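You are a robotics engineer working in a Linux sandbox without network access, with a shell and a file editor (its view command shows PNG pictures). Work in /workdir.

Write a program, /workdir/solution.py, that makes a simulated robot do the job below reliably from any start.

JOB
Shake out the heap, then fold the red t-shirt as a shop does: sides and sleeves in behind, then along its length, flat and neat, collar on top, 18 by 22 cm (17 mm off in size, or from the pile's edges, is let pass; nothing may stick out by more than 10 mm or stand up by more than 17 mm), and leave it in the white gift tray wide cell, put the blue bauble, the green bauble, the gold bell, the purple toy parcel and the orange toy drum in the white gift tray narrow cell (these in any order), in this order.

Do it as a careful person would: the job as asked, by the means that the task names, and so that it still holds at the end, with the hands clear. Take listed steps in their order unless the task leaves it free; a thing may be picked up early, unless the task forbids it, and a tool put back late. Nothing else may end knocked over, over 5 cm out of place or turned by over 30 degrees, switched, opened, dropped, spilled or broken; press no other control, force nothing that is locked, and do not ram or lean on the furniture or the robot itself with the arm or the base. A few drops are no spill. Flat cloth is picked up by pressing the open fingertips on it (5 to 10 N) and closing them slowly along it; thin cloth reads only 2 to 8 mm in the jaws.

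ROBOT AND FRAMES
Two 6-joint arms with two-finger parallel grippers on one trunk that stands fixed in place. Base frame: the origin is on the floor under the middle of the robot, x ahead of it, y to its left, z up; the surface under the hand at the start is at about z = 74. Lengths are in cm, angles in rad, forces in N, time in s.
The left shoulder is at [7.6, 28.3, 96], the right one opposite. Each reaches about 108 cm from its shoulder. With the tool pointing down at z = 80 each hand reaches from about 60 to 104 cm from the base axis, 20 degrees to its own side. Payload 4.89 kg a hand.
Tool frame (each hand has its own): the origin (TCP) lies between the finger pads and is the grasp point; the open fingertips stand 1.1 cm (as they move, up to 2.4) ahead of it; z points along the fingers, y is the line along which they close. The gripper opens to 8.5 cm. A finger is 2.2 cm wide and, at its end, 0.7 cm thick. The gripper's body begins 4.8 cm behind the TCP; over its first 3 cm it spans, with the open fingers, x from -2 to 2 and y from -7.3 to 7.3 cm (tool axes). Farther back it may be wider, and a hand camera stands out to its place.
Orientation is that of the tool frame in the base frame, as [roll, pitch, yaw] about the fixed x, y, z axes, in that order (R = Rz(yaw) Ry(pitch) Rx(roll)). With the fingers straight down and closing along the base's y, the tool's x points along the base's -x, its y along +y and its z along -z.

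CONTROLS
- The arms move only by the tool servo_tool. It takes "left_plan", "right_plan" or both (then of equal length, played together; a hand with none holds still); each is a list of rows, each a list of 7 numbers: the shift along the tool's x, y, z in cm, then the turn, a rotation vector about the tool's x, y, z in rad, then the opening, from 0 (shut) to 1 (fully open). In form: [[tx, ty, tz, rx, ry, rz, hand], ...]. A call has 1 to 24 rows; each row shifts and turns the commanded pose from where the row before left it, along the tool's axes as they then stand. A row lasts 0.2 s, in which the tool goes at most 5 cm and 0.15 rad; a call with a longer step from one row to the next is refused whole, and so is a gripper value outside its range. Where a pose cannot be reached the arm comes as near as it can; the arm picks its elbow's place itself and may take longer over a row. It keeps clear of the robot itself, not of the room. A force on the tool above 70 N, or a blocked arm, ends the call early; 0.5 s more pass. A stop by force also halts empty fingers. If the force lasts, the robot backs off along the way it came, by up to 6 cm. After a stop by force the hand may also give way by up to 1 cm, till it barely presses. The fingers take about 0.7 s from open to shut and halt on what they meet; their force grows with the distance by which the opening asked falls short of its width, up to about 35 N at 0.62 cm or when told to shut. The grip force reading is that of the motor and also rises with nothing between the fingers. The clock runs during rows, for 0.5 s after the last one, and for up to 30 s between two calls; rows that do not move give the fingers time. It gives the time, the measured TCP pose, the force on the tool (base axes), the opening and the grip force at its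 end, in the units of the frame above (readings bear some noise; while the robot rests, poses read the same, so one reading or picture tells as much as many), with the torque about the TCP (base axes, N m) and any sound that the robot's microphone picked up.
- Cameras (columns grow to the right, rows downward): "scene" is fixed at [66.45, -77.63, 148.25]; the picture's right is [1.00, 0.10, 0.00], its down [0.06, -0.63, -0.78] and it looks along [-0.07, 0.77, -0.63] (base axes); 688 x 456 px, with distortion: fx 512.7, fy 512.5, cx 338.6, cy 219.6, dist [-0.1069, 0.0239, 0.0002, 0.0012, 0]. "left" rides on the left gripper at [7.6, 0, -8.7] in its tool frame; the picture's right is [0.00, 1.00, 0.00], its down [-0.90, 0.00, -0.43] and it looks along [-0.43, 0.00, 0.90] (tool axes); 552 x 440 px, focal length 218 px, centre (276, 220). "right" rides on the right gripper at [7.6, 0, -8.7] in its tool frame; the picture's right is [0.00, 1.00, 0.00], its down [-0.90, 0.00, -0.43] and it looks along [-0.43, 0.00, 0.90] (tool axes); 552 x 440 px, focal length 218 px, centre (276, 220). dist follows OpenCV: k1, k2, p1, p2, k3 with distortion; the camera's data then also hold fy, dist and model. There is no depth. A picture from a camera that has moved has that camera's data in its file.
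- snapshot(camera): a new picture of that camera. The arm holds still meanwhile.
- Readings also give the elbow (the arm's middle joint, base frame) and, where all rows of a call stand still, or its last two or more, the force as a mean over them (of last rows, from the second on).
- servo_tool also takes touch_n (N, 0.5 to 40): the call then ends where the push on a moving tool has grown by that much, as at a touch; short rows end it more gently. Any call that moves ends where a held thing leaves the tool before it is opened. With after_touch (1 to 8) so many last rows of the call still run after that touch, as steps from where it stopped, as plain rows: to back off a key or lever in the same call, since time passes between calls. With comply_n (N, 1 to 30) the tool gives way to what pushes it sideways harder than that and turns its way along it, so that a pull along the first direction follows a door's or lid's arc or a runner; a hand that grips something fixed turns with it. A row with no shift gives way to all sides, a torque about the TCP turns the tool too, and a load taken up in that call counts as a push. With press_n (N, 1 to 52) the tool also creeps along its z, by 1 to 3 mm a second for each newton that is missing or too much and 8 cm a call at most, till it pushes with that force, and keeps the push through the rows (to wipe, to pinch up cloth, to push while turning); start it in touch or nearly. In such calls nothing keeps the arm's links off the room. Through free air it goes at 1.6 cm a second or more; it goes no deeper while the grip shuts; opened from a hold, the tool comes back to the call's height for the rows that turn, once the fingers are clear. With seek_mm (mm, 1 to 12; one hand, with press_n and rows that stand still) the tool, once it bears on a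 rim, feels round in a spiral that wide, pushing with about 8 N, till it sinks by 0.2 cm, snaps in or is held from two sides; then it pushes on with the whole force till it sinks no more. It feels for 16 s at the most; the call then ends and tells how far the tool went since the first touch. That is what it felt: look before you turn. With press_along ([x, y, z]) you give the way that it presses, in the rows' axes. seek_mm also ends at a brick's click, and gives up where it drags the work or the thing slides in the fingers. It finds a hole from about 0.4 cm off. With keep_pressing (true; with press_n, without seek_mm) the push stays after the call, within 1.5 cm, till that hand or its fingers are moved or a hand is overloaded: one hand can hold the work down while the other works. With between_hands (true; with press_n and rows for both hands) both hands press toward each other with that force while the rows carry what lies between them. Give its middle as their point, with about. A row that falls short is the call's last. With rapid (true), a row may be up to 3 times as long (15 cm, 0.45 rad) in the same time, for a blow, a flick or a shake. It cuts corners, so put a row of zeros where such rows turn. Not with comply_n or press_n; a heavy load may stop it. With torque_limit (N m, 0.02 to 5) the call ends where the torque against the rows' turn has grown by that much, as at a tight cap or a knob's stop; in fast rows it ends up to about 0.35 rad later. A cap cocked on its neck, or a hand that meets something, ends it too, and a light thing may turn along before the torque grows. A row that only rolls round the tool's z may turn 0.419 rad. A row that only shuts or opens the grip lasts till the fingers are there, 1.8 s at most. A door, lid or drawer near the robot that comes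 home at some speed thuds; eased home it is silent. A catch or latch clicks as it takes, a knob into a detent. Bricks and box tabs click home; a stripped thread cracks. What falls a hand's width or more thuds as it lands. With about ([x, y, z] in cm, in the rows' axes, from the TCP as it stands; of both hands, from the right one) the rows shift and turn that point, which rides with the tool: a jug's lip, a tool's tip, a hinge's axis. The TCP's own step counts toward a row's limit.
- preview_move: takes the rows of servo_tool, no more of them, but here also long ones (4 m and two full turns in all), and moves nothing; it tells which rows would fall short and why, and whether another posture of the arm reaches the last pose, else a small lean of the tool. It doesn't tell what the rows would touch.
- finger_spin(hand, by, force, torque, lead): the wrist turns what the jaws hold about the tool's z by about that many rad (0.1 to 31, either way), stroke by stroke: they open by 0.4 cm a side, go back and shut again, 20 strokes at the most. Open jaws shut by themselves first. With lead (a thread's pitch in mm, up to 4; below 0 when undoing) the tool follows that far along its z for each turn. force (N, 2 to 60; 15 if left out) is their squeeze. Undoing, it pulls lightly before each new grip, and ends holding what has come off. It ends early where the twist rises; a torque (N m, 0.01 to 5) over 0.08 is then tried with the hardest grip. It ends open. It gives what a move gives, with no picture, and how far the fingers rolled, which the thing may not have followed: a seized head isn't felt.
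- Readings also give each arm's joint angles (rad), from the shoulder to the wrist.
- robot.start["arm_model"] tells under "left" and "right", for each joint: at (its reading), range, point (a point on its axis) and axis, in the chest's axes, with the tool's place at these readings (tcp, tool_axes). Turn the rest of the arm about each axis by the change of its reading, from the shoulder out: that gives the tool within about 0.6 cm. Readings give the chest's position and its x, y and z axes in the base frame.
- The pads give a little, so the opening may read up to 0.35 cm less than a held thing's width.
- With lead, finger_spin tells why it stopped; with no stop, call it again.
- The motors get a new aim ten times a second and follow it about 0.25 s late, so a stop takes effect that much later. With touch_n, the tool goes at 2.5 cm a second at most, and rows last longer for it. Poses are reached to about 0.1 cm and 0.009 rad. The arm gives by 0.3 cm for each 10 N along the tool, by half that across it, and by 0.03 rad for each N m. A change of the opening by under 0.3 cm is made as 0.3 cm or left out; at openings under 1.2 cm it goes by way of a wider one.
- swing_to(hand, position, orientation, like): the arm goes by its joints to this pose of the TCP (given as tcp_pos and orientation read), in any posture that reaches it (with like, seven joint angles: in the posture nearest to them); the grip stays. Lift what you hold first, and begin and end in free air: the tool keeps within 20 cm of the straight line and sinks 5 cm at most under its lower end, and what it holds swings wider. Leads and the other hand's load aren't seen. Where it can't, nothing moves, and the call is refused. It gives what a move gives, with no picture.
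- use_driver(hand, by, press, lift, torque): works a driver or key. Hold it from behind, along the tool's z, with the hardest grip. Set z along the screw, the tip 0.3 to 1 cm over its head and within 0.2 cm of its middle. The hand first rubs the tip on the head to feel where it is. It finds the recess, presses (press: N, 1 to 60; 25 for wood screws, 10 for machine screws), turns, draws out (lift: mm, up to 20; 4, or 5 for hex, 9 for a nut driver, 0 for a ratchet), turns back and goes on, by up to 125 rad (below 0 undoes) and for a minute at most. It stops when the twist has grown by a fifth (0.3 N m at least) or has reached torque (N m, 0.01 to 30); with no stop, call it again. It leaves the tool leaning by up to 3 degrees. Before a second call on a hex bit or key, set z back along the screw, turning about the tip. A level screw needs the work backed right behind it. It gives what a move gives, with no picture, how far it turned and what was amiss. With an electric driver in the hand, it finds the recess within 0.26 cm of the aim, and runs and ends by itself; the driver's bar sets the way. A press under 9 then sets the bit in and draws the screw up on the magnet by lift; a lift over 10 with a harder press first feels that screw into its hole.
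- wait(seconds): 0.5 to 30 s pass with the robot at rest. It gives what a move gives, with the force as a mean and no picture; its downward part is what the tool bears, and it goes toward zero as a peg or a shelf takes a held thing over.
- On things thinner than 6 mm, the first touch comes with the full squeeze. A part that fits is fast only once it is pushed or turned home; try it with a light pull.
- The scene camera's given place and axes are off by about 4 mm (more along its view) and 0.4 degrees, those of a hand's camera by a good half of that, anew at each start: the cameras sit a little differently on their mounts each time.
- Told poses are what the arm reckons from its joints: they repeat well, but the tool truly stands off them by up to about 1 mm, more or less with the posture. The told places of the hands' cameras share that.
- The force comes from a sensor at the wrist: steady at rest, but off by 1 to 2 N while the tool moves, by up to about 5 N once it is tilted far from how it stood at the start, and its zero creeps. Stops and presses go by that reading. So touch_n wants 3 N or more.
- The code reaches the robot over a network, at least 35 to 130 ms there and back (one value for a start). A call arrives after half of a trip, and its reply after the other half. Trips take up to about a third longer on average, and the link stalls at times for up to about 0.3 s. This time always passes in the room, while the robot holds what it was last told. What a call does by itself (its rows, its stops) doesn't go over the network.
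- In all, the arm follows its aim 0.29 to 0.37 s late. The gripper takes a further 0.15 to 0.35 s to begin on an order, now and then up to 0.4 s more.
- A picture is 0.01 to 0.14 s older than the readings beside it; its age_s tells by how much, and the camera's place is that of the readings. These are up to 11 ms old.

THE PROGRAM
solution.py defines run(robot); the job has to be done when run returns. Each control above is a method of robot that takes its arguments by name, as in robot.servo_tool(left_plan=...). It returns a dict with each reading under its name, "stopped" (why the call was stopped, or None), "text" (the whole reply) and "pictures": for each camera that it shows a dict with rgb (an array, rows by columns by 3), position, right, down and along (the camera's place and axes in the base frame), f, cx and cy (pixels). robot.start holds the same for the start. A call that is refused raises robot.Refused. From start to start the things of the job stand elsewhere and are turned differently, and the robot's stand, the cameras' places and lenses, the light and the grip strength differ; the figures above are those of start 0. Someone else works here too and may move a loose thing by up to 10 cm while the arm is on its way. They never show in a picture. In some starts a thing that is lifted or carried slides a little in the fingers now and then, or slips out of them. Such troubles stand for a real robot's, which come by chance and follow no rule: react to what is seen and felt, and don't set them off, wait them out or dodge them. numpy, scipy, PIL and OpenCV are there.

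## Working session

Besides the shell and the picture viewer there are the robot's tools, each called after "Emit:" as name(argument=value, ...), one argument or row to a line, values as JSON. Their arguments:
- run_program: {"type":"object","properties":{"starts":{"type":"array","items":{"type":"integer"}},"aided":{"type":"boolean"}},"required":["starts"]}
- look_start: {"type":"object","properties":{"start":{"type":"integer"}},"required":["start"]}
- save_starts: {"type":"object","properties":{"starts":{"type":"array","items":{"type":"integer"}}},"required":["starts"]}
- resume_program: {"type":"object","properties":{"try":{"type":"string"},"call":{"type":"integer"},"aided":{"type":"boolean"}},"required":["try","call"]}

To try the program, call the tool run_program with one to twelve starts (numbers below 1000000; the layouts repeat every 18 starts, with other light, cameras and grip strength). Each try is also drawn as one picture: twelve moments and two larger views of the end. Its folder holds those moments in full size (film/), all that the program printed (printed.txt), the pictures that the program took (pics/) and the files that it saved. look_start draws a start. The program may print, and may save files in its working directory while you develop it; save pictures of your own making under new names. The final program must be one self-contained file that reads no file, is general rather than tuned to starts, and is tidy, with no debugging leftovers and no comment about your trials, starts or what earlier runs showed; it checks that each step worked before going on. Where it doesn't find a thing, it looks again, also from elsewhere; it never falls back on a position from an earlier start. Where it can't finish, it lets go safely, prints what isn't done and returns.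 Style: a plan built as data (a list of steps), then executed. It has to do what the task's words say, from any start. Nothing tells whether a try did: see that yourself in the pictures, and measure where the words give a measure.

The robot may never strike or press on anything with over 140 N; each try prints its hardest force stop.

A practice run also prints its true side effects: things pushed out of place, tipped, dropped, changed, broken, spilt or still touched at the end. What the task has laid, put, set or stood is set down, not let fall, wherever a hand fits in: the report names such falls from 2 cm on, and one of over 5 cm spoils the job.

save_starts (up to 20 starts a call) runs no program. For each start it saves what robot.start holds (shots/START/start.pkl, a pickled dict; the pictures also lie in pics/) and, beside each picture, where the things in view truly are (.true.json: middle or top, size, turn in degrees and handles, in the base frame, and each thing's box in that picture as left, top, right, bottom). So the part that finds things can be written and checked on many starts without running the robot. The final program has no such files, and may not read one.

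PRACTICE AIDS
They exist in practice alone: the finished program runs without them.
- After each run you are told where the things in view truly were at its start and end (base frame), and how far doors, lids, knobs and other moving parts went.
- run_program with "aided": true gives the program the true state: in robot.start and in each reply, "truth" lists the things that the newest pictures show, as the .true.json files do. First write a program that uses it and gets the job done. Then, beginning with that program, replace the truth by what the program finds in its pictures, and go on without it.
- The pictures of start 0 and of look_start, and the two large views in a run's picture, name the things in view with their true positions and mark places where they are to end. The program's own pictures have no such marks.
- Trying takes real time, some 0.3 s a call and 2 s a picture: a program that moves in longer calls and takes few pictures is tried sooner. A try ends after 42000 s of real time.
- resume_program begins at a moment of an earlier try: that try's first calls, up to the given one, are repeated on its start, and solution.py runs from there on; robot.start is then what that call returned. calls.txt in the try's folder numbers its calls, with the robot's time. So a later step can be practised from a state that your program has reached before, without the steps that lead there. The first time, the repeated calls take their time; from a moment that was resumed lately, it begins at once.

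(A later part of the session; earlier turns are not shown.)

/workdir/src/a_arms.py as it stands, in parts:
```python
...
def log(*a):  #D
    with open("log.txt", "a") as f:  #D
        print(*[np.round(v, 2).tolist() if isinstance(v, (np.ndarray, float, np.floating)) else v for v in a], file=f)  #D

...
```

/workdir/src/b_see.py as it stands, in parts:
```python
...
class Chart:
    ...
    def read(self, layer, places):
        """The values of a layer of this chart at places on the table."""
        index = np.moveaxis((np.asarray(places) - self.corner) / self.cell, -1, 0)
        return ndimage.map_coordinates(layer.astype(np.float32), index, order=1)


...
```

Emit:
run_program(
  starts=[0,1,3,5,10,11,12,13,14,15,17,8],
  aided=true,
)

```text
start 0: the program ran to its end; ended at 228 s after 98 calls; force stops 0; side effects: none; picture: runs/018_start0/film.png
truly, at the start (base frame, cm): white gift tray wide cell top [56.0, 23.6, 74.4], turned -90.0 degrees; red t-shirt middle [50.0, -19.2, 77.6], its own corners (two of the hem, then the upper outer ends) [[43.8, -19.6, 74.1], [49.0, -19.1, 74.1], [53.7, -28.8, 74.1], [45.5, -12.3, 74.1]], the middle of its top edge [56.6, -20.7, 75.0], 18% lying open; blue bauble middle [37.0, 11.4, 76.5], turned -86.0 degrees; white gift tray narrow cell top [56.0, 8.6, 74.4], turned -90.0 degrees; green bauble middle [37.4, 5.4, 76.5], turned -86.0 degrees; gold bell middle [36.7, 17.4, 75.9], turned -86.0 degrees; purple toy parcel middle [36.3, 23.4, 75.8], turned -80.0 degrees; orange toy drum middle [35.9, 29.4, 75.7], turned -86.0 degrees; white gift tray middle [56.0, 20.5, 76.0], turned -90.0 degrees; trimmings card middle [36.7, 17.4, 74.4], turned -86.0 degrees; checked tea towel middle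 [89.7, 12.1, 76.9], its own corners [[81.0, 22.6, 76.1], [88.7, 21.5, 74.1], [95.7, 1.6, 74.2], [83.9, 17.1, 80.3]], 16% lying open
truly, at the end (base frame, cm): white gift tray wide cell top [55.9, 23.6, 74.4], turned -90.0 degrees; red t-shirt middle [53.4, 23.0, 76.1], its own corners (two of the hem, then the upper outer ends) [[63.6, 31.9, 75.6], [63.1, 17.2, 75.5], [58.5, 22.4, 76.8], [57.8, 27.3, 75.5]], the middle of its top edge [63.2, 23.4, 76.3], 28% lying open; blue bauble middle [37.0, 11.4, 76.5], turned -86.0 degrees; white gift tray narrow cell top [56.0, 8.6, 74.4], turned -90.0 degrees; green bauble middle [37.4, 5.4, 76.5], turned -86.0 degrees; gold bell middle [36.7, 17.4, 75.9], turned -86.0 degrees; purple toy parcel middle [36.3, 23.4, 75.8], turned -80.0 degrees; orange toy drum middle [35.9, 29.4, 75.7], turned -86.0 degrees; white gift tray middle [55.9, 20.5, 76.0], turned -90.0 degrees; trimmings card middle [36.7, 17.4, 74.4], turned -86.0 degrees; checked tea towel middle [89.7, 12.1, 76.9], its own corners [[81.0, 22.6, 76.1], [88.7, 21.5, 74.1], [95.7, 1.6, 74.2], [83.9, 17.1, 80.3]], 16% lying open; short yellow candle middle [36.0, -59.5, 75.8], turned -90.0 degrees

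start 1: the program ran to its end; ended at 307 s after 131 calls; force stops 0; side effects: none; picture: runs/018_start1/film.png
truly, at the start (base frame, cm): white gift tray wide cell top [56.0, 18.6, 74.4], turned -90.0 degrees; red t-shirt middle [49.0, -25.9, 77.6], its own corners (two of the hem, then the upper outer ends) [[55.2, -25.4, 74.1], [49.9, -25.9, 74.1], [45.3, -16.2, 74.1], [53.4, -32.7, 74.1]], the middle of its top edge [42.4, -24.4, 75.0], 18% lying open; blue bauble middle [35.7, 10.2, 76.5], turned -87.0 degrees; white gift tray narrow cell top [56.0, 3.6, 74.4], turned -90.0 degrees; green bauble middle [36.0, 4.2, 76.5], turned -87.0 degrees; gold bell middle [35.3, 16.1, 75.9], turned -87.0 degrees; purple toy parcel middle [34.9, 22.1, 75.8], turned -81.0 degrees; orange toy drum middle [34.6, 28.1, 75.7], turned -87.0 degrees; white gift tray middle [56.0, 15.5, 76.0], turned -90.0 degrees; trimmings card middle [35.3, 16.1, 74.4], turned -87.0 degrees; checked tea towel middle [89.7, 7.1, 76.9], its own corners [[81.0, 17.6, 76.1], [88.7, 16.5, 74.1], [95.7, -3.4, 74.2], [83.9, 12.1, 80.3]], 16% lying open
truly, at the end (base frame, cm): white gift tray wide cell top [55.9, 18.6, 74.4], turned -90.0 degrees; red t-shirt middle [53.1, 18.2, 76.0], its own corners (two of the hem, then the upper outer ends) [[63.0, 27.0, 74.6], [64.2, 13.7, 76.2], [58.9, 18.0, 75.0], [55.0, 21.8, 75.7]], the middle of its top edge [62.8, 18.6, 75.4], 28% lying open; blue bauble middle [35.7, 10.2, 76.5], turned -87.0 degrees; white gift tray narrow cell top [55.9, 3.6, 74.4], turned -90.0 degrees; green bauble middle [36.0, 4.2, 76.5], turned -86.0 degrees; gold bell middle [35.3, 16.1, 75.9], turned -87.0 degrees; purple toy parcel middle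 [34.9, 22.1, 75.8], turned -81.0 degrees; orange toy drum middle [34.6, 28.1, 75.7], turned -87.0 degrees; white gift tray middle [55.9, 15.5, 76.0], turned -90.0 degrees; trimmings card middle [35.3, 16.1, 74.4], turned -87.0 degrees; checked tea towel middle [89.7, 7.1, 76.9], its own corners [[81.0, 17.6, 76.1], [88.7, 16.5, 74.1], [95.7, -3.4, 74.2], [83.9, 12.1, 80.3]], 16% lying open; short yellow candle middle [36.0, -64.5, 75.8], turned -90.0 degrees
Spreading again: the right hand lost what it held

start 3: the program ran to its end; ended at 233 s after 101 calls; force stops 0; side effects: none; picture: runs/018_start3/film.png
truly, at the start (base frame, cm): white gift tray wide cell top [66.0, 23.6, 74.4], turned -90.0 degrees; red t-shirt middle [60.0, -19.2, 77.6], its own corners (two of the hem, then the upper outer ends) [[53.8, -19.6, 74.1], [59.0, -19.2, 74.1], [63.7, -28.8, 74.1], [55.5, -12.4, 74.1]], the middle of its top edge [66.6, -20.7, 75.0], 18% lying open; blue bauble middle [45.8, 10.3, 76.5], turned -86.0 degrees; white gift tray narrow cell top [66.0, 8.6, 74.4], turned -90.0 degrees; green bauble middle [46.2, 4.3, 76.5], turned -86.0 degrees; gold bell middle [45.4, 16.3, 75.9], turned -86.0 degrees; purple toy parcel middle [45.0, 22.3, 75.8], turned -80.0 degrees; orange toy drum middle [44.6, 28.2, 75.7], turned -86.0 degrees; white gift tray middle [66.0, 20.5, 76.0], turned -90.0 degrees; trimmings card middle [45.4, 16.3, 74.4], turned -86.0 degrees
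truly, at the end (base frame, cm): white gift tray wide cell top [65.8, 23.6, 74.4], turned -90.0 degrees; red t-shirt middle [63.3, 22.8, 75.9], its own corners (two of the hem, then the upper outer ends) [[74.5, 27.0, 75.0], [72.6, 15.4, 74.7], [70.4, 19.3, 76.2], [66.6, 22.6, 74.9]], the middle of its top edge [72.6, 25.0, 76.0], 28% lying open; blue bauble middle [45.8, 10.3, 76.5], turned -86.0 degrees; white gift tray narrow cell top [65.8, 8.6, 74.4], turned -90.0 degrees; green bauble middle [46.2, 4.3, 76.5], turned -86.0 degrees; gold bell middle [45.4, 16.3, 75.9], turned -86.0 degrees; purple toy parcel middle [45.0, 22.3, 75.8], turned -80.0 degrees; orange toy drum middle [44.6, 28.2, 75.7], turned -86.0 degrees; white gift tray middle [65.8, 20.5, 76.0], turned -90.0 degrees; trimmings card middle [45.4, 16.3, 74.4], turned -86.0 degrees; checked tea towel middle [99.7, 12.1, 76.9], its own corners [[91.0, 22.5, 76.1], [98.7, 21.5, 74.1], [105.7, 1.5, 74.2], [93.9, 17.1, 80.3]], 16% lying open; short yellow candle middle [46.0, -59.5, 75.8], turned -90.0 degrees; shirt carton middle [94.7, -36.5, 76.5], turned -100.0 degrees

start 5: the program ran to its end; ended at 684 s after 290 calls; force stops 0; side effects: gift tee is still touched; picture: runs/018_start5/film.png
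truly, at the start (base frame, cm): white gift tray wide cell top [51.0, 23.6, 74.4], turned -90.0 degrees; red t-shirt middle [44.0, -20.9, 77.6], its own corners (two of the hem, then the upper outer ends) [[50.2, -20.4, 74.1], [44.9, -20.9, 74.1], [40.3, -11.2, 74.1], [48.4, -27.7, 74.1]], the middle of its top edge [37.4, -19.4, 75.0], 18% lying open; blue bauble middle [31.0, 13.6, 76.5], turned -84.0 degrees; white gift tray narrow cell top [51.0, 8.6, 74.4], turned -90.0 degrees; green bauble middle [31.6, 7.6, 76.5], turned -84.0 degrees; gold bell middle [30.4, 19.6, 75.9], turned -84.0 degrees; purple toy parcel middle [29.8, 25.5, 75.8], turned -78.0 degrees; orange toy drum middle [29.3, 31.5, 75.7], turned -84.0 degrees; white gift tray middle [51.0, 20.5, 76.0], turned -90.0 degrees; trimmings card middle [30.4, 19.6, 74.4], turned -84.0 degrees; checked tea towel middle [84.7, 12.1, 76.9], its own corners [[76.0, 22.6, 76.1], [83.7, 21.5, 74.1], [90.7, 1.6, 74.2], [78.9, 17.1, 80.3]], 16% lying open
truly, at the end (base frame, cm): white gift tray wide cell top [51.0, 23.6, 74.4], turned -90.0 degrees; red t-shirt middle [45.9, -26.1, 77.3], its own corners (two of the hem, then the upper outer ends) [[52.1, -18.1, 74.1], [50.4, -27.4, 74.2], [42.6, -33.8, 74.5], [44.2, -19.2, 76.4]], the middle of its top edge [46.2, -23.7, 77.0], 17% lying open; white gift tray narrow cell top [51.0, 8.6, 74.4], turned -90.0 degrees; green bauble middle [31.6, 7.6, 76.5], turned -84.0 degrees; shirt carton middle [79.5, -37.1, 76.5], turned -95.0 degrees; short yellow candle middle [31.0, -59.5, 75.8], turned -90.0 degrees; white gift tray middle [51.0, 20.5, 76.0], turned -90.0 degrees; trimmings card middle [30.4, 19.6, 74.4], turned -84.0 degrees
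Spreading again: the left hand stopped 5 cm short
Spreading again: the left hand stopped 50 cm short
Spreading again: the right hand stopped 4 cm short
Spreading again: the right hand lost what it held
Spreading again: the left hand stopped 50 cm short
Spreading again: the right hand stopped 3 cm short
Spreading again: the left hand stopped 4 cm short
Spreading again: the right hand stopped 4 cm short
Spreading again: the left hand lost what it held
trouble the shirt would not lie flat

start 10: the program ran to its end; ended at 689 s after 299 calls; force stops 0; side effects: none; picture: runs/018_start10/film.png
truly, at the start (base frame, cm): white gift tray wide cell top [56.0, 28.6, 74.4], turned -90.0 degrees; red t-shirt middle [50.0, -14.2, 77.6], its own corners (two of the hem, then the upper outer ends) [[43.8, -14.6, 74.1], [49.1, -14.1, 74.1], [53.7, -23.8, 74.1], [45.5, -7.3, 74.1]], the middle of its top edge [56.6, -15.7, 75.0], 18% lying open; blue bauble middle [35.8, 16.5, 76.5], turned -93.0 degrees; white gift tray narrow cell top [56.0, 13.6, 74.4], turned -90.0 degrees; green bauble middle [35.5, 10.5, 76.5], turned -93.0 degrees; gold bell middle [36.1, 22.5, 75.9], turned -93.0 degrees; purple toy parcel middle [36.4, 28.5, 75.8], turned -87.0 degrees; orange toy drum middle [36.7, 34.4, 75.7], turned -93.0 degrees; white gift tray middle [56.0, 25.5, 76.0], turned -90.0 degrees; trimmings card middle [36.1, 22.5, 74.4], turned -93.0 degrees
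truly, at the end (base frame, cm): white gift tray wide cell top [56.0, 28.6, 74.4], turned -90.0 degrees; red t-shirt middle [61.5, -23.8, 75.2], its own corners (two of the hem, then the upper outer ends) [[55.8, -4.4, 74.7], [61.8, -3.4, 74.4], [50.0, -30.5, 75.5], [50.5, -30.6, 74.2]], the middle of its top edge [66.1, -45.2, 76.1], 36% lying open; blue bauble middle [35.8, 16.5, 76.5], turned -93.0 degrees; white gift tray narrow cell top [56.0, 13.6, 74.4], turned -90.0 degrees; green bauble middle [35.5, 10.5, 76.5], turned -93.0 degrees; gold bell middle [36.1, 22.5, 75.9], turned -93.0 degrees; purple toy parcel middle [36.4, 28.5, 75.8], turned -87.0 degrees; orange toy drum middle [36.7, 34.4, 75.7], turned -93.0 degrees; white gift tray middle [56.0, 25.5, 76.0], turned -90.0 degrees; trimmings card middle [36.1, 22.5, 74.4], turned -93.0 degrees
Spreading again: the left hand lost what it held
Spreading again: the left hand stopped 18 cm short
trouble the shirt would not lie flat

start 11: the program ran to its end; ended at 591 s after 275 calls; force stops 1, the hardest at 198 N; side effects: trim green on the floor; picture: runs/018_start11/film.png
truly, at the start (base frame, cm): white gift tray wide cell top [51.0, 8.6, 74.4], turned -90.0 degrees; red t-shirt middle [44.0, -35.8, 77.6], its own corners (two of the hem, then the upper outer ends) [[50.2, -35.4, 74.1], [44.9, -35.9, 74.1], [40.3, -26.2, 74.1], [48.5, -42.7, 74.1]], the middle of its top edge [37.4, -34.3, 75.0], 18% lying open; blue bauble middle [31.2, -3.8, 76.5], turned -94.0 degrees; white gift tray narrow cell top [51.0, -6.4, 74.4], turned -90.0 degrees; green bauble middle [30.8, -9.8, 76.5], turned -94.0 degrees; gold bell middle [31.6, 2.2, 75.9], turned -94.0 degrees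; purple toy parcel middle [32.0, 8.2, 75.8], turned -88.0 degrees; orange toy drum middle [32.3, 14.2, 75.7], turned -94.0 degrees; white gift tray middle [51.0, 5.5, 76.0], turned -90.0 degrees; checked tea towel middle [84.7, -2.9, 76.9], its own corners [[76.0, 7.6, 76.1], [83.7, 6.6, 74.1], [90.7, -13.4, 74.2], [78.9, 2.2, 80.3]], 16% lying open; shirt carton middle [81.3, -44.5, 76.5], turned -100.0 degrees; trimmings card middle [31.6, 2.2, 74.4], turned -94.0 degrees
truly, at the end (base frame, cm): white gift tray wide cell top [51.0, 8.7, 74.4], turned -90.0 degrees; red t-shirt middle [29.0, -55.7, 75.9], its own corners (two of the hem, then the upper outer ends) [[34.1, -52.7, 74.9], [30.6, -62.3, 74.8], [38.6, -52.2, 74.1], [32.1, -69.0, 74.1]], the middle of its top edge [26.7, -46.5, 74.2], 25% lying open; blue bauble middle [31.6, -3.8, 76.5], turned -93.0 degrees; white gift tray narrow cell top [51.0, -6.4, 74.4], turned -90.0 degrees; purple toy parcel middle [32.2, 8.2, 75.8], turned -87.0 degrees; orange toy drum middle [32.5, 14.2, 75.7], turned -93.0 degrees; short yellow candle middle [31.1, -73.8, 75.8], turned -96.0 degrees; white gift tray middle [51.0, 5.5, 76.0], turned -90.0 degrees; trimmings card middle [31.9, 2.2, 74.4], turned -93.0 degrees; short red candle middle [31.0, -81.0, 75.8], turned -90.0 degrees
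Spreading again: the left hand stopped 49 cm short
Spreading again: the left hand stopped 49 cm short
Spreading again: the left hand stopped 49 cm short
Spreading again: the fingers closed without cloth
Spreading again: the right hand stopped 8 cm short
Spreading again: the right hand stopped 8 cm short
Spreading again: the left hand stopped 49 cm short
Spreading again: the left hand stopped 49 cm short
Spreading again: the right hand stopped 4 cm short
Spreading again: the right hand stopped 2 cm short
Spreading again: the left hand stopped 48 cm short
Spreading again: the left hand stopped 49 cm short
Spreading again: the left hand stopped 48 cm short
Spreading again: the left hand stopped 48 cm short
Spreading again: the right hand stopped 5 cm short
trouble the shirt would not lie flat

start 12: the program ran to its end; ended at 210 s after 90 calls; force stops 0; side effects: none; picture: runs/018_start12/film.png
truly, at the start (base frame, cm): white gift tray wide cell top [66.0, 23.6, 74.4], turned -90.0 degrees; red t-shirt middle [59.0, -20.9, 77.6], its own corners (two of the hem, then the upper outer ends) [[65.2, -20.4, 74.1], [59.9, -20.9, 74.1], [55.3, -11.2, 74.1], [63.4, -27.7, 74.1]], the middle of its top edge [52.4, -19.4, 75.0], 18% lying open; blue bauble middle [46.2, 11.7, 76.5], turned -92.0 degrees; white gift tray narrow cell top [66.0, 8.6, 74.4], turned -90.0 degrees; green bauble middle [46.0, 5.7, 76.5], turned -92.0 degrees; gold bell middle [46.5, 17.7, 75.9], turned -92.0 degrees; purple toy parcel middle [46.8, 23.7, 75.8], turned -86.0 degrees; orange toy drum middle [47.0, 29.7, 75.7], turned -92.0 degrees; white gift tray middle [66.0, 20.5, 76.0], turned -90.0 degrees; trimmings card middle [46.5, 17.7, 74.4], turned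 -92.0 degrees
truly, at the end (base frame, cm): white gift tray wide cell top [65.7, 23.7, 74.4], turned -90.0 degrees; red t-shirt middle [62.9, 23.3, 75.7], its own corners (two of the hem, then the upper outer ends) [[74.3, 31.1, 74.8], [73.4, 16.5, 76.1], [69.0, 20.8, 75.6], [66.6, 23.8, 74.9]], the middle of its top edge [72.6, 24.5, 75.2], 28% lying open; blue bauble middle [46.2, 11.7, 76.5], turned -92.0 degrees; white gift tray narrow cell top [65.7, 8.6, 74.4], turned -90.0 degrees; green bauble middle [46.0, 5.7, 76.5], turned -92.0 degrees; gold bell middle [46.5, 17.7, 75.9], turned -92.0 degrees; purple toy parcel middle [46.8, 23.7, 75.8], turned -86.0 degrees; orange toy drum middle [47.0, 29.7, 75.7], turned -92.0 degrees; white gift tray middle [65.7, 20.5, 76.0], turned -90.0 degrees; trimmings card middle [46.5, 17.7, 74.4], turned -92.0 degrees; checked tea towel middle [99.7, 12.1, 76.9], its own corners [[91.0, 22.5, 76.1], [98.7, 21.5, 74.1], [105.7, 1.5, 74.2], [93.9, 17.1, 80.3]], 16% lying open; short yellow candle middle [46.0, -59.5, 75.8], turned -90.0 degrees; shirt carton middle [95.5, -34.2, 76.5], turned -97.0 degrees

start 13: the program ran to its end; ended at 148 s after 69 calls; force stops 0; side effects: none; picture: runs/018_start13/film.png
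truly, at the start (base frame, cm): white gift tray wide cell top [66.0, 8.6, 74.4], turned -90.0 degrees; red t-shirt middle [59.0, -35.9, 77.6], its own corners (two of the hem, then the upper outer ends) [[65.2, -35.4, 74.1], [59.9, -35.9, 74.1], [55.3, -26.2, 74.1], [63.4, -42.7, 74.1]], the middle of its top edge [52.4, -34.4, 75.0], 18% lying open; blue bauble middle [47.4, 3.2, 76.5], turned -91.0 degrees; white gift tray narrow cell top [66.0, -6.4, 74.4], turned -90.0 degrees; green bauble middle [47.3, -2.8, 76.5], turned -91.0 degrees; gold bell middle [47.5, 9.2, 75.9], turned -91.0 degrees; purple toy parcel middle [47.6, 15.2, 75.8], turned -85.0 degrees; orange toy drum middle [47.6, 21.2, 75.7], turned -91.0 degrees; trimmings card middle [47.5, 9.2, 74.4], turned -91.0 degrees; white gift tray middle [66.0, 5.5, 76.0], turned -90.0 degrees
truly, at the end (base frame, cm): white gift tray wide cell top [65.3, 8.6, 74.4], turned -90.0 degrees; red t-shirt middle [61.7, 7.6, 75.9], its own corners (two of the hem, then the upper outer ends) [[71.0, 12.7, 74.9], [71.9, 1.7, 75.2], [66.6, 6.8, 75.5], [68.4, 7.8, 75.4]], the middle of its top edge [71.6, 5.9, 74.6], 26% lying open; blue bauble middle [47.4, 3.2, 76.5], turned -91.0 degrees; white gift tray narrow cell top [65.3, -6.4, 74.4], turned -90.0 degrees; green bauble middle [47.3, -2.8, 76.5], turned -91.0 degrees; gold bell middle [47.5, 9.2, 75.9], turned -91.0 degrees; purple toy parcel middle [47.6, 15.2, 75.8], turned -85.0 degrees; orange toy drum middle [47.6, 21.2, 75.7], turned -91.0 degrees; white gift tray middle [65.3, 5.5, 76.0], turned -90.0 degrees; trimmings card middle [47.5, 9.2, 74.4], turned -91.0 degrees; checked tea towel middle [99.7, -2.9, 76.9], its own corners [[91.0, 7.5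, 76.1], [98.7, 6.5, 74.1], [105.7, -13.5, 74.2], [93.9, 2.1, 80.3]], 16% lying open; short yellow candle middle [46.0, -74.5, 75.8], turned -90.0 degrees; shirt carton middle [95.0, -44.1, 76.5], turned -75.0 degrees

start 14: the program ran to its end; ended at 208 s after 93 calls; force stops 0; side effects: none; picture: runs/018_start14/film.png
truly, at the start (base frame, cm): white gift tray wide cell top [61.0, 18.6, 74.4], turned -90.0 degrees; red t-shirt middle [55.0, -24.2, 77.6], its own corners (two of the hem, then the upper outer ends) [[48.8, -24.6, 74.1], [54.0, -24.1, 74.1], [58.7, -33.8, 74.1], [50.5, -17.3, 74.1]], the middle of its top edge [61.6, -25.7, 75.0], 18% lying open; blue bauble middle [40.3, 13.4, 76.5], turned -95.0 degrees; white gift tray narrow cell top [61.0, 3.6, 74.4], turned -90.0 degrees; green bauble middle [39.8, 7.5, 76.5], turned -95.0 degrees; gold bell middle [40.8, 19.4, 75.9], turned -95.0 degrees; purple toy parcel middle [41.3, 25.4, 75.8], turned -89.0 degrees; orange toy drum middle [41.9, 31.4, 75.7], turned -95.0 degrees; trimmings card middle [40.8, 19.4, 74.4], turned -95.0 degrees; white gift tray middle [61.0, 15.5, 76.0], turned -90.0 degrees
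truly, at the end (base frame, cm): white gift tray wide cell top [60.7, 18.6, 74.4], turned -90.0 degrees; red t-shirt middle [57.3, 17.6, 75.9], its own corners (two of the hem, then the upper outer ends) [[68.9, 19.9, 75.5], [66.9, 12.4, 76.0], [62.1, 16.8, 76.1], [62.0, 15.4, 75.1]], the middle of its top edge [67.3, 18.4, 76.1], 26% lying open; blue bauble middle [40.3, 13.4, 76.5], turned -95.0 degrees; white gift tray narrow cell top [60.6, 3.5, 74.4], turned -90.0 degrees; green bauble middle [39.8, 7.5, 76.5], turned -95.0 degrees; gold bell middle [40.8, 19.4, 75.9], turned -95.0 degrees; purple toy parcel middle [41.3, 25.4, 75.8], turned -89.0 degrees; orange toy drum middle [41.9, 31.4, 75.7], turned -95.0 degrees; white gift tray middle [60.7, 15.4, 76.0], turned -90.0 degrees; trimmings card middle [40.8, 19.4, 74.4], turned -95.0 degrees; checked tea towel middle [94.7, 7.1, 76.9], its own corners [[86.0, 17.5, 76.1], [93.7, 16.5, 74.1], [100.7, -3.5, 74.2], [88.9, 12.1, 80.3]], 16% lying open; shirt carton middle [88.2, -37.7, 76.5], turned -96.0 degrees; short yellow candle middle [41.0, -64.5, 75.8], turned -90.0 degrees

start 15: the program ran to its end; ended at 338 s after 183 calls; force stops 0; side effects: gift tee on the floor; picture: runs/018_start15/film.png
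truly, at the start (base frame, cm): white gift tray wide cell top [51.0, 8.6, 74.4], turned -90.0 degrees; red t-shirt middle [44.0, -35.8, 77.6], its own corners (two of the hem, then the upper outer ends) [[50.2, -35.4, 74.1], [44.9, -35.9, 74.1], [40.3, -26.2, 74.1], [48.5, -42.7, 74.1]], the middle of its top edge [37.4, -34.3, 75.0], 18% lying open; blue bauble middle [30.2, -2.4, 76.5], turned -95.0 degrees; white gift tray narrow cell top [51.0, -6.4, 74.4], turned -90.0 degrees; green bauble middle [29.6, -8.4, 76.5], turned -95.0 degrees; gold bell middle [30.7, 3.5, 75.9], turned -95.0 degrees; purple toy parcel middle [31.3, 9.5, 75.8], turned -89.0 degrees; orange toy drum middle [31.8, 15.5, 75.7], turned -95.0 degrees; white gift tray middle [51.0, 5.5, 76.0], turned -90.0 degrees; checked tea towel middle [84.7, -2.9, 76.9], its own corners [[76.0, 7.6, 76.1], [83.7, 6.6, 74.1], [90.7, -13.4, 74.2], [78.9, 2.2, 80.3]], 16% lying open; trimmings card middle [30.7, 3.5, 74.4], turned -95.0 degrees; shirt carton middle [78.5, -49.3, 76.5], turned -91.0 degrees
truly, at the end (base frame, cm): white gift tray wide cell top [51.0, 8.6, 74.4], turned -90.0 degrees; red t-shirt middle [21.8, -55.4, 1.8], its own corners (two of the hem, then the upper outer ends) [[2.4, -64.3, 0.2], [9.3, -59.4, 1.3], [32.1, -66.4, 0.4], [21.7, -58.2, 0.1]], the middle of its top edge [28.7, -60.2, 0.3], 29% lying open; blue bauble middle [30.2, -2.4, 76.5], turned -95.0 degrees; white gift tray narrow cell top [51.0, -6.4, 74.4], turned -90.0 degrees; green bauble middle [29.6, -8.4, 76.5], turned -95.0 degrees; gold bell middle [30.7, 3.5, 75.9], turned -95.0 degrees; purple toy parcel middle [31.3, 9.5, 75.8], turned -89.0 degrees; orange toy drum middle [31.8, 15.5, 75.7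], turned -95.0 degrees; white gift tray middle [51.0, 5.5, 76.0], turned -90.0 degrees; trimmings card middle [30.7, 3.5, 74.4], turned -95.0 degrees
Spreading again: the left hand stopped 48 cm short
Spreading again: the left hand stopped 49 cm short
Spreading again: the left hand stopped 49 cm short
Spreading again: the left hand stopped 49 cm short
Spreading again: the right hand stopped 3 cm short
Spreading again: the right hand stopped 3 cm short
Spreading again: the left hand stopped 49 cm short
Spreading again: the left hand stopped 61 cm short
Spreading again: no red shirt in view
Spreading again: no red shirt in view
Spreading again: no red shirt in view
Spreading again: no red shirt in view
Spreading again: no red shirt in view
Spreading again: no red shirt in view
Spreading again: no red shirt in view
Spreading again: no red shirt in view
trouble the shirt would not lie flat

start 17: the program ran to its end; ended at 559 s after 232 calls; force stops 0; side effects: gift tee is still touched; picture: runs/018_start17/film.png
truly, at the start (base frame, cm): white gift tray wide cell top [66.0, 13.6, 74.4], turned -90.0 degrees; red t-shirt middle [60.0, -29.2, 77.6], its own corners (two of the hem, then the upper outer ends) [[53.8, -29.6, 74.1], [59.0, -29.2, 74.1], [63.7, -38.8, 74.1], [55.5, -22.4, 74.1]], the middle of its top edge [66.6, -30.7, 75.0], 18% lying open; blue bauble middle [45.8, 1.7, 76.5], turned -94.0 degrees; white gift tray narrow cell top [66.0, -1.4, 74.4], turned -90.0 degrees; green bauble middle [45.5, -4.3, 76.5], turned -94.0 degrees; gold bell middle [46.2, 7.7, 75.9], turned -94.0 degrees; purple toy parcel middle [46.6, 13.6, 75.8], turned -88.0 degrees; orange toy drum middle [47.0, 19.6, 75.7], turned -94.0 degrees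; white gift tray middle [66.0, 10.5, 76.0], turned -90.0 degrees; trimmings card middle [46.2, 7.7, 74.4], turned -94.0 degrees
truly, at the end (base frame, cm): white gift tray wide cell top [66.0, 13.6, 74.4], turned -90.0 degrees; red t-shirt middle [61.1, -33.1, 77.7], its own corners (two of the hem, then the upper outer ends) [[81.6, -41.1, 74.2], [81.9, -24.3, 78.2], [48.3, -25.6, 74.4], [51.7, -47.7, 74.1]], the middle of its top edge [42.0, -32.5, 79.8], 49% lying open; blue bauble middle [45.8, 1.7, 76.5], turned -94.0 degrees; white gift tray narrow cell top [66.0, -1.4, 74.4], turned -90.0 degrees; green bauble middle [45.5, -4.3, 76.5], turned -94.0 degrees; gold bell middle [46.2, 7.7, 75.9], turned -94.0 degrees; purple toy parcel middle [46.6, 13.6, 75.8], turned -88.0 degrees; orange toy drum middle [47.0, 19.6, 75.7], turned -94.0 degrees; shirt carton middle [94.9, -44.4, 76.5], turned -71.0 degrees; checked tea towel middle [99.7, 2.1, 76.9], its own corners [[91.0, 12.5, 76.1], [98.7, 11.5, 74.1], [105.7, -8.5, 74.2], [93.9, 7.1, 80.3]], 16% lying open; short yellow candle middle [46.0, -69.5, 75.8], turned -90.0 degrees; white gift tray middle [66.0, 10.5, 76.0], turned -90.0 degrees; trimmings card middle [46.2, 7.7, 74.4], turned -94.0 degrees
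Spreading again: the right hand lost what it held
Spreading again: no red shirt in view
Spreading again: no cloth to pinch where a corner should be
trouble the left hand stopped 21 cm short

start 8: the program ran to its end; ended at 660 s after 288 calls; force stops 1, the hardest at 109 N; side effects: gift tee is still touched; picture: runs/018_start8/film.png
truly, at the start (base frame, cm): white gift tray wide cell top [56.0, 23.6, 74.4], turned -90.0 degrees; red t-shirt middle [50.0, -19.2, 77.6], its own corners (two of the hem, then the upper outer ends) [[43.8, -19.6, 74.1], [49.0, -19.1, 74.1], [53.7, -28.8, 74.1], [45.5, -12.3, 74.1]], the middle of its top edge [56.6, -20.7, 75.0], 18% lying open; blue bauble middle [36.0, 20.1, 76.5], turned -85.0 degrees; white gift tray narrow cell top [56.0, 8.6, 74.4], turned -90.0 degrees; green bauble middle [36.5, 14.1, 76.5], turned -85.0 degrees; gold bell middle [35.5, 26.1, 75.9], turned -85.0 degrees; purple toy parcel middle [34.9, 32.0, 75.8], turned -79.0 degrees; orange toy drum middle [34.4, 38.0, 75.7], turned -85.0 degrees; white gift tray middle [56.0, 20.5, 76.0], turned -90.0 degrees
truly, at the end (base frame, cm): white gift tray wide cell top [56.3, 24.1, 74.4], turned -90.0 degrees; red t-shirt middle [49.9, -17.6, 76.5], its own corners (two of the hem, then the upper outer ends) [[47.8, -23.2, 77.9], [45.8, -17.1, 77.6], [55.5, -22.5, 74.8], [46.9, -18.4, 74.1]], the middle of its top edge [51.1, -22.8, 74.9], 17% lying open; blue bauble middle [36.0, 20.1, 76.5], turned -85.0 degrees; white gift tray narrow cell top [56.3, 9.0, 74.4], turned -90.0 degrees; green bauble middle [36.5, 14.1, 76.5], turned -85.0 degrees; gold bell middle [35.5, 26.1, 75.9], turned -85.0 degrees; purple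 toy parcel middle [34.9, 32.0, 75.8], turned -79.0 degrees; orange toy drum middle [34.4, 38.0, 75.7], turned -85.0 degrees; shirt carton middle [83.7, -29.8, 76.5], turned -64.0 degrees; short yellow candle middle [36.0, -59.5, 75.8], turned -90.0 degrees; white gift tray middle [56.3, 20.9, 76.0], turned -90.0 degrees
Spreading again: the left hand stopped 50 cm short
Spreading again: the right hand stopped 3 cm short
Spreading again: the right hand stopped 4 cm short
Spreading again: the right hand stopped 2 cm short
Spreading again: the right hand stopped 4 cm short
Spreading again: the left hand stopped 14 cm short
Spreading again: the left hand lost what it held
trouble the shirt would not lie flat
```

```bash
cd /workdir; for s in 5 11 15 8 10 17; do echo "== $s"; grep -E "SHORT|STOP" runs/018_start$s/log.txt | cut -c1-330 | awk '{k=substr($0,1,60)} !(k in S){S[k]=1; print}' | head -4; done; grep -h "^mat" runs/018_*/log.txt
```

```text
== 5
   SHORT left [29.96, -5.01, 82.43] [30.2, -5.0, 77.3] clock: 86.3
   SHORT left [25.99, -4.04, 114.42] [59.0, -4.0, 77.3] clock: 135.8
   SHORT right [32.34, -39.35, 80.08] [29.1, -39.09, 77.3] clock: 221.1
   STOP stopped in row 19 (right hand): the held thing left the tool; the commanded pose is now the measured one
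== 11
   SHORT left [27.89, -17.97, 115.41] [59.2, -18.0, 77.3] clock: 50.4
   SHORT left [27.95, -18.0, 119.07] [44.99, -12.45, 124.4] clock: 51.5
   SHORT left [27.97, -18.03, 119.36] [45.0, -12.49, 124.4] clock: 52.5
   SHORT left [28.33, -17.24, 115.6] [59.2, -18.0, 77.3] clock: 101.0
== 15
   STOP stopped in row 5 (left hand): the arm was blocked (arm near the other arm); the commanded pose is now the measured one
   SHORT left [30.26, -19.02, 116.79] [58.3, -18.4, 77.3] clock: 46.4
   SHORT left [29.51, -19.31, 116.43] [58.3, -18.4, 77.3] clock: 95.6
   SHORT left [28.49, -19.34, 116.02] [58.26, -18.59, 77.36] clock: 149.1
== 8
   SHORT left [26.43, -3.17, 114.41] [59.4, -3.2, 77.3] clock: 42.4
   STOP stopped in row 15 (right hand): the force on the tool passed its limit at 109 N (the readings are from after the stop); the commanded pose is now the measured one
   SHORT right [47.01, 4.91, 80.32] [46.6, 4.6, 77.3] clock: 58.3
   SHORT right [32.3, -44.95, 79.75] [29.5, -45.02, 77.3] clock: 130.6
== 10
   STOP stopped in row 4 (left hand): the held thing left the tool; the commanded pose is now the measured one
   SHORT left [42.92, -22.34, 88.21] [41.0, -37.0, 77.3] clock: 228.0
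== 17
   SHORT left [45.18, -32.43, 89.76] [43.99, -16.01, 77.1] clock: 558.7
mat 31.6 76.0 -55.6 1.8 True
mat 31.6 77.4 -60.8 -3.2 True
mat 31.6 77.8 -50.6 6.6 True
mat 26.6 70.8 -70.4 -13.0 True
mat 41.4 80.8 -55.8 1.6 False
mat 41.3 85.5 -55.7 1.7 True
mat 41.2 79.2 -70.8 -13.6 False
mat 41.1 82.7 -70.8 -13.6 True
mat 36.6 78.2 -60.8 -3.6 False
mat 36.6 78.2 -61.0 -3.6 True
mat 26.6 69.0 -70.4 -13.4 True
mat 42.0 80.6 -65.6 -8.6 False
mat 42.1 82.9 -65.5 -8.5 True
mat 41.6 79.4 -56.2 1.2 False
mat 41.5 84.5 -56.1 1.1 True
mat 26.6 70.4 -55.8 1.0 True
mat 31.2 69.8 -55.4 1.8 True
```

```bash
cd /workdir; python3 - <<'E'
import re
for s in (5,11,8,10,17):
    L=open(f'runs/018_start{s}/log.txt').read()
    seen=0
    for m in re.finditer(r'   SHORT.*?(?=\nTROUBLE|\nEND|\n   SHORT|\Z)',L,re.S):
        seen+=1
        if seen>2: break
        print(s,m.group(0)[:420].replace('\n',' | '))
E
head -c 1500 runs/018_start5/calls.txt | tail -c 300; grep -n "fall\|short" runs/018_start5/calls.txt | head -3
```

```text
5    SHORT left [29.96, -5.01, 82.43] [30.2, -5.0, 77.3] clock: 86.3 | left_tcp_pos: [29.96, -5.01, 82.43] | left_orientation: [-3.138, -0.007, 1.74] | left_contact_force: [-0.2, 0.5, 0.1] | left_ft_torque: [-0.04, -0.02, 0.0] | left_opening: 2.52 | left_grip_force: 0.1 | left_joint angles: [0.843, 0.36, 0.0, 2.047, 2.398, 1.571, -0.56] | left_elbow: [15.39, 30.38, 135.8] | right_tcp_pos: [29.3, -45.64, 83.87] | right_orientation: [3.14, 
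5    SHORT left [25.99, -4.04, 114.42] [59.0, -4.0, 77.3] clock: 135.8 | left_tcp_pos: [25.99, -4.04, 114.42] | left_orientation: [3.14, -0.007, 1.155] | left_contact_force: [1.0, -1.8, 0.1] | left_ft_torque: [-0.13, 0.11, -0.01] | left_opening: 0.12 | left_grip_force: 24.1 | left_joint angles: [0.894, -0.019, 0.0, 1.585, 1.566, 1.578, -1.093] | left_elbow: [4.99, 42.2, 138.49] | right_tcp_pos: [29.15, -53.5, 116.18] | right_orientation: 
11    SHORT left [27.89, -17.97, 115.41] [59.2, -18.0, 77.3] clock: 50.4 | left_tcp_pos: [27.89, -17.97, 115.41] | left_orientation: [3.138, 0.0, 1.051] | left_contact_force: [0.2, -1.5, -1.1] | left_ft_torque: [-0.02, 0.03, 0.04] | left_opening: 0.41 | left_grip_force: 6.9 | left_joint angles: [1.011, 0.319, 0.0, 1.169, 1.491, 1.573, -1.08] | left_elbow: [12.5, 30.3, 136.4] | left hand out of reach, approached as far as the arm can: row
11    SHORT left [27.95, -18.0, 119.07] [44.99, -12.45, 124.4] clock: 51.5 | left_tcp_pos: [27.95, -18.0, 119.07] | left_orientation: [-3.136, -0.009, 1.06] | left_contact_force: [-0.3, -1.5, -1.0] | left_ft_torque: [-0.04, -0.05, 0.01] | left_opening: 0.41 | left_grip_force: 6.9 | left_joint angles: [1.011, 0.34, 0.0, 1.044, 1.375, 1.576, -1.072] | left_elbow: [13.0, 29.6, 136.11] | left hand out of reach, approached as far as the arm c
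8    SHORT left [26.43, -3.17, 114.41] [59.4, -3.2, 77.3] clock: 42.4 | left_tcp_pos: [26.43, -3.17, 114.41] | left_orientation: [-3.138, -0.002, 1.825] | left_contact_force: [0.6, -2.9, 0.6] | left_ft_torque: [0.1, 0.1, 0.01] | left_opening: 0.35 | left_grip_force: 28.5 | left_joint angles: [0.871, -0.033, 0.0, 1.599, 1.562, 1.569, -0.443] | left_elbow: [4.61, 42.6, 138.5] | right_tcp_pos: [27.79, -54.94, 114.92] | right_orientation: [3.
8    SHORT right [47.01, 4.91, 80.32] [46.6, 4.6, 77.3] clock: 58.3 | left_tcp_pos: [48.78, 17.28, 105.48] | left_orientation: [-3.136, -0.003, -3.136] | left_contact_force: [-0.1, -0.8, 1.3] | left_ft_torque: [0.12, -0.02, 0.02] | left_opening: 8.53 | left_grip_force: 0.1 | left_joint angles: [0.246, -0.014, 0.0, 1.812, 1.796, 1.566, 0.251] | left_elbow: [5.2, 41.5, 138.51] | right_tcp_pos: [47.01, 4.91, 80.32] | right_orientation: [-3.1
10    SHORT left [42.92, -22.34, 88.21] [41.0, -37.0, 77.3] clock: 228.0 | left_tcp_pos: [42.92, -22.34, 88.21] | left_orientation: [-3.138, 0.0, -2.923] | left_contact_force: [-0.2, 0.2, 0.4] | left_ft_torque: [-0.04, -0.04, 0.0] | left_opening: 3.82 | left_grip_force: 0.1 | left_joint angles: [0.867, 0.695, 0.0, 1.304, 2.002, 1.569, 1.086] | left_elbow: [23.09, 20.81, 128.59] | left hand out of reach, approached as far as the arm can: 
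17    SHORT left [45.18, -32.43, 89.76] [43.99, -16.01, 77.1] clock: 558.7 | left_tcp_pos: [45.18, -32.43, 89.76] | left_orientation: [-3.141, 0.001, -3.072] | left_contact_force: [0.7, 0.1, -0.7] | left_ft_torque: [0.0, 0.06, 0.0] | left_opening: 0.39 | left_grip_force: 6.0 | left_joint angles: [0.927, 0.944, 0.0, 0.803, 1.749, 1.573, 0.997] | left_elbow: [26.11, 14.01, 120.9] | left hand out of reach, approached as far as the arm can: 
ool
60 135.8 s servo_tool
61 138.0 s servo_tool
62 140.9 s servo_tool
63 142.2 s servo_tool
64 146.5 s servo_tool
65 146.5 s snapshot
66 146.6 s snapshot
67 150.1 s servo_tool
68 151.2 s servo_tool
69 156.9 s servo_tool
70 161.6 s servo_tool
71 163.7 s servo_tool
72 163.8 s snapshot
73 168.2 s servo
```

```bash
cd /workdir; for s in 0 1 3 12 13 14 8 10 17; do echo "== $s"; grep -E "^(round|drape|lay|fold|TROUBLE)" runs/018_start$s/log.txt | cut -c1-150 | sed -e 's/drape apart/D/; s/, /,/g' | awk '/^round/{printf "%s: ",$2;next}{print}' | head -11; done
```

```text
== 0
None: D 48.96 match 0.94 [0.02,11.93,2.07,0.03,-0.52] flat False motif 0.0 ['hem','sleeves']
sleeves: D 44.94 match 0.95 [0.03,8.28,1.68,0.03,-1.04] flat False motif 0.0 ['hem','sleeves']
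hem: D 31.8 match 0.94 [3.15,-41.97,-1.26,-0.05,-0.34] flat True motif 0.0 ['hem','sleeves']
sleeves: D 39.11 match 0.93 [0.01,8.98,0.69,0.02,-0.45] flat False motif 33.2 ['hem','sleeves']
hem: D 31.0 match 0.93 [3.14,-41.86,1.59,0.02,-0.19] flat True motif 65.8 ['hem','sleeves']
lay len 41.66 collar err 0.21 widths 31.5 31.7 down [-1.0,0.01] neck off 0.55
fold left edge range 0.8 widths 25.4 24.8 22.9 22.7 23.7 neck to edge 8.0 len 42.11 0.42
fold right edge range 0.5 widths 16.7 16.5 16.6 16.3 16.7 neck to edge 8.6 len 42.08 0.34
== 1
None: D 42.9 match 0.95 [3.76,-23.9,-15.27,-0.03,-0.66] flat False motif 0.0 ['sleeves']
sleeves: D 49.21 match 0.93 [0.05,9.49,1.9,0.01,-0.55] flat False motif 0.0 ['hem','sleeves']
sleeves: TROUBLE the right hand lost what it held
None: D 47.59 match 0.91 [2.46,-21.73,13.21,0.14,0.02] flat False motif 0.0 ['sleeves']
sleeves: D 48.6 match 0.94 [6.24,10.0,-3.79,-0.06,-0.91] flat False motif 0.0 ['hem','sleeves']
sleeves: D 48.21 match 0.95 [-0.01,11.41,-0.55,0.02,-0.38] flat False motif 6.32 ['hem','sleeves']
hem: D 32.74 match 0.93 [3.2,-41.71,-1.1,-0.01,0.16] flat True motif 63.04 ['hem','sleeves']
lay len 41.69 collar err 0.37 widths 31.6 29.4 down [-1.0,-0.08] neck off -0.05
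fold left edge range 1.0 widths 27.6 30.2 23.8 24.0 24.2 neck to edge 7.8 len 42.7 0.4
fold right edge range 0.6 widths 17.1 16.8 16.3 16.3 16.9 neck to edge 8.9 len 43.25 0.25
== 3
None: D 49.16 match 0.95 [-0.02,12.41,-2.93,-0.07,-1.0] flat False motif 0.0 ['hem','sleeves']
sleeves: D 45.59 match 0.92 [0.09,10.45,2.45,-0.05,-2.99] flat False motif 0.0 ['hem','sleeves']
hem: D 30.64 match 0.95 [3.13,-41.5,0.37,0.03,0.33] flat True motif 0.0 ['hem','sleeves']
sleeves: D 40.05 match 0.96 [0.02,8.76,0.0,0.01,-0.22] flat False motif 38.24 ['hem','sleeves']
hem: D 31.18 match 0.92 [3.1,-43.66,1.65,0.05,-2.14] flat True motif 66.68 ['hem','sleeves']
lay len 42.73 collar err 0.18 widths 31.8 31.6 down [-1.0,0.01] neck off 0.25
fold left edge range 0.7 widths 26.4 24.9 22.7 22.5 22.5 neck to edge 7.7 len 43.06 0.19
fold right edge range 0.3 widths 16.9 16.9 16.9 16.9 16.8 neck to edge 9.1 len 43.61 0.12
== 12
None: D 48.09 match 0.93 [3.74,-24.49,-12.82,0.03,-0.29] flat False motif 0.0 ['sleeves']
sleeves: D 51.02 match 0.94 [0.05,9.38,1.33,0.01,-1.57] flat False motif 0.0 ['hem','sleeves']
sleeves: D 47.29 match 0.96 [-0.02,10.41,1.92,0.06,-1.46] flat False motif 19.12 ['hem','sleeves']
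hem: D 32.05 match 0.94 [3.01,-43.27,4.59,0.08,-1.77] flat True motif 67.2 ['hem','sleeves']
lay len 43.4 collar err 0.33 widths 31.7 31.3 down [-1.0,0.07] neck off -0.05
fold left edge range 0.6 widths 27.3 30.85 24.0 24.2 23.8 neck to edge 8.4 len 43.38 0.37
fold right edge range 0.6 widths 16.6 16.5 16.4 16.8 16.8 neck to edge 8.3 len 43.87 0.3
== 13
None: D 39.24 match 0.93 [0.29,8.67,5.64,0.0,-2.79] flat False motif 36.84 ['hem','sleeves']
hem: D 33.75 match 0.92 [2.93,-43.74,7.09,0.13,-2.99] flat True motif 64.16 ['hem','sleeves']
lay len 41.31 collar err 0.38 widths 32.0 30.7 down [-1.0,0.04] neck off -1.05
fold left edge range 1.6 widths 27.8 33.05 25.4 24.7 23.7 neck to edge 10.2 len 42.74 0.27
fold right edge range 2.5 widths 16.5 15.3 15.1 16.4 17.0 neck to edge 7.0 len 42.53 0.37
== 14
None: D 51.18 match 0.93 [3.85,-22.2,-12.48,0.02,0.68] flat False motif 0.0 ['sleeves']
sleeves: D 49.27 match 0.95 [6.23,9.6,-3.9,-0.07,-1.17] flat False motif 0.0 ['hem','sleeves']
sleeves: D 46.29 match 0.95 [6.29,11.01,-1.23,-0.03,-0.89] flat False motif 8.8 ['hem','sleeves']
hem: D 32.05 match 0.95 [3.06,-43.61,2.25,0.06,-2.11] flat True motif 66.6 ['hem','sleeves']
lay len 42.38 collar err 0.29 widths 31.6 31.4 down [-1.0,0.02] neck off -0.05
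fold left edge range 0.9 widths 27.2 30.5 23.1 23.0 22.55 neck to edge 7.9 len 42.76 0.33
fold right edge range 1.2 widths 17.0 16.5 16.5 16.7 16.8 neck to edge 9.1 len 43.16 0.29
== 8
None: TROUBLE the left hand stopped 50 cm short
None: TROUBLE the right hand stopped 3 cm short
None: D 53.15 match 0.94 [3.88,-20.09,-10.27,0.08,-0.43] flat False motif 0.0 ['sleeves']
sleeves: TROUBLE the right hand stopped 4 cm short
None: D 50.66 match 0.93 [3.9,-18.03,-15.53,-0.02,0.64] flat False motif 0.0 ['sleeves']
sleeves: TROUBLE the right hand stopped 2 cm short
None: D 41.58 match 0.89 [3.97,-17.09,-19.57,0.12,-0.8] flat False motif 0.0 ['sleeves']
sleeves: TROUBLE the right hand stopped 4 cm short
None: D 44.56 match 0.81 [3.98,-14.4,-17.45,0.03,-1.01] flat False motif 5.28 []
None: D 42.25 match 0.93 [1.36,1.26,21.04,0.05,-0.24] flat False motif 0.0 ['hem']
hem: TROUBLE the left hand stopped 14 cm short
== 10
None: D 51.69 match 0.94 [3.87,-22.3,-11.96,0.02,-0.18] flat False motif 0.0 ['sleeves']
sleeves: D 49.52 match 0.93 [0.27,7.09,6.42,-0.15,-3.0] flat False motif 0.0 ['hem','sleeves']
sleeves: D 48.11 match 0.95 [-0.01,11.71,-0.37,-0.0,0.13] flat False motif 2.72 ['hem','sleeves']
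hem: TROUBLE the left hand lost what it held
None: D 37.73 match 0.89 [0.37,20.4,2.62,-0.0,-1.19] flat False motif 55.6 ['hem','sleeves']
hem: D 41.02 match 0.94 [4.97,-1.7,-23.25,-0.02,-0.68] flat False motif 58.88 ['hem']
hem: TROUBLE the left hand stopped 18 cm short
None: D 49.55 match 0.82 [3.95,-14.42,-15.73,-0.02,-1.14] flat False motif 0.0 []
None: D 45.82 match 0.94 [0.86,13.75,16.81,0.0,-0.15] flat False motif 2.72 []
None: D 37.56 match 0.77 [2.65,-20.53,5.19,0.06,-0.71] flat False motif 3.0 ['sleeves']
None: D 39.68 match 0.77 [2.41,-16.73,6.34,-0.07,-0.72] flat False motif 0.0 ['sleeves']
== 17
None: D 51.17 match 0.94 [3.86,-22.62,-17.29,-0.12,-0.46] flat False motif 0.0 ['sleeves']
sleeves: D 48.62 match 0.94 [-0.05,11.75,-2.22,-0.04,-0.37] flat False motif 0.0 ['hem','sleeves']
sleeves: D 46.01 match 0.92 [0.01,14.41,-0.39,-0.01,-1.18] flat False motif 0.0 ['hem','sleeves']
hem: TROUBLE the right hand lost what it held
None: TROUBLE no red shirt in view
None: D 41.08 match 0.8 [3.99,-14.3,-20.19,0.02,-1.25] flat False motif 17.44 []
None: D 44.98 match 0.86 [3.99,-14.44,-20.08,-0.02,-0.77] flat False motif 9.96 []
None: D 35.97 match 0.85 [4.39,-20.99,-19.4,-0.11,1.8] flat False motif 55.8 ['sleeves']
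sleeves: D 36.2 match 0.91 [0.21,2.04,9.88,0.04,-2.71] flat True motif 64.92 ['hem','sleeves']
lay len 41.25 collar err 0.79 widths 31.2 29.4 down [0.97,0.23] neck off -0.9
hem: D 30.22 match 0.89 [3.06,-40.05,5.44,0.02,0.4] flat True motif 65.72 ['hem','sleeves']
```

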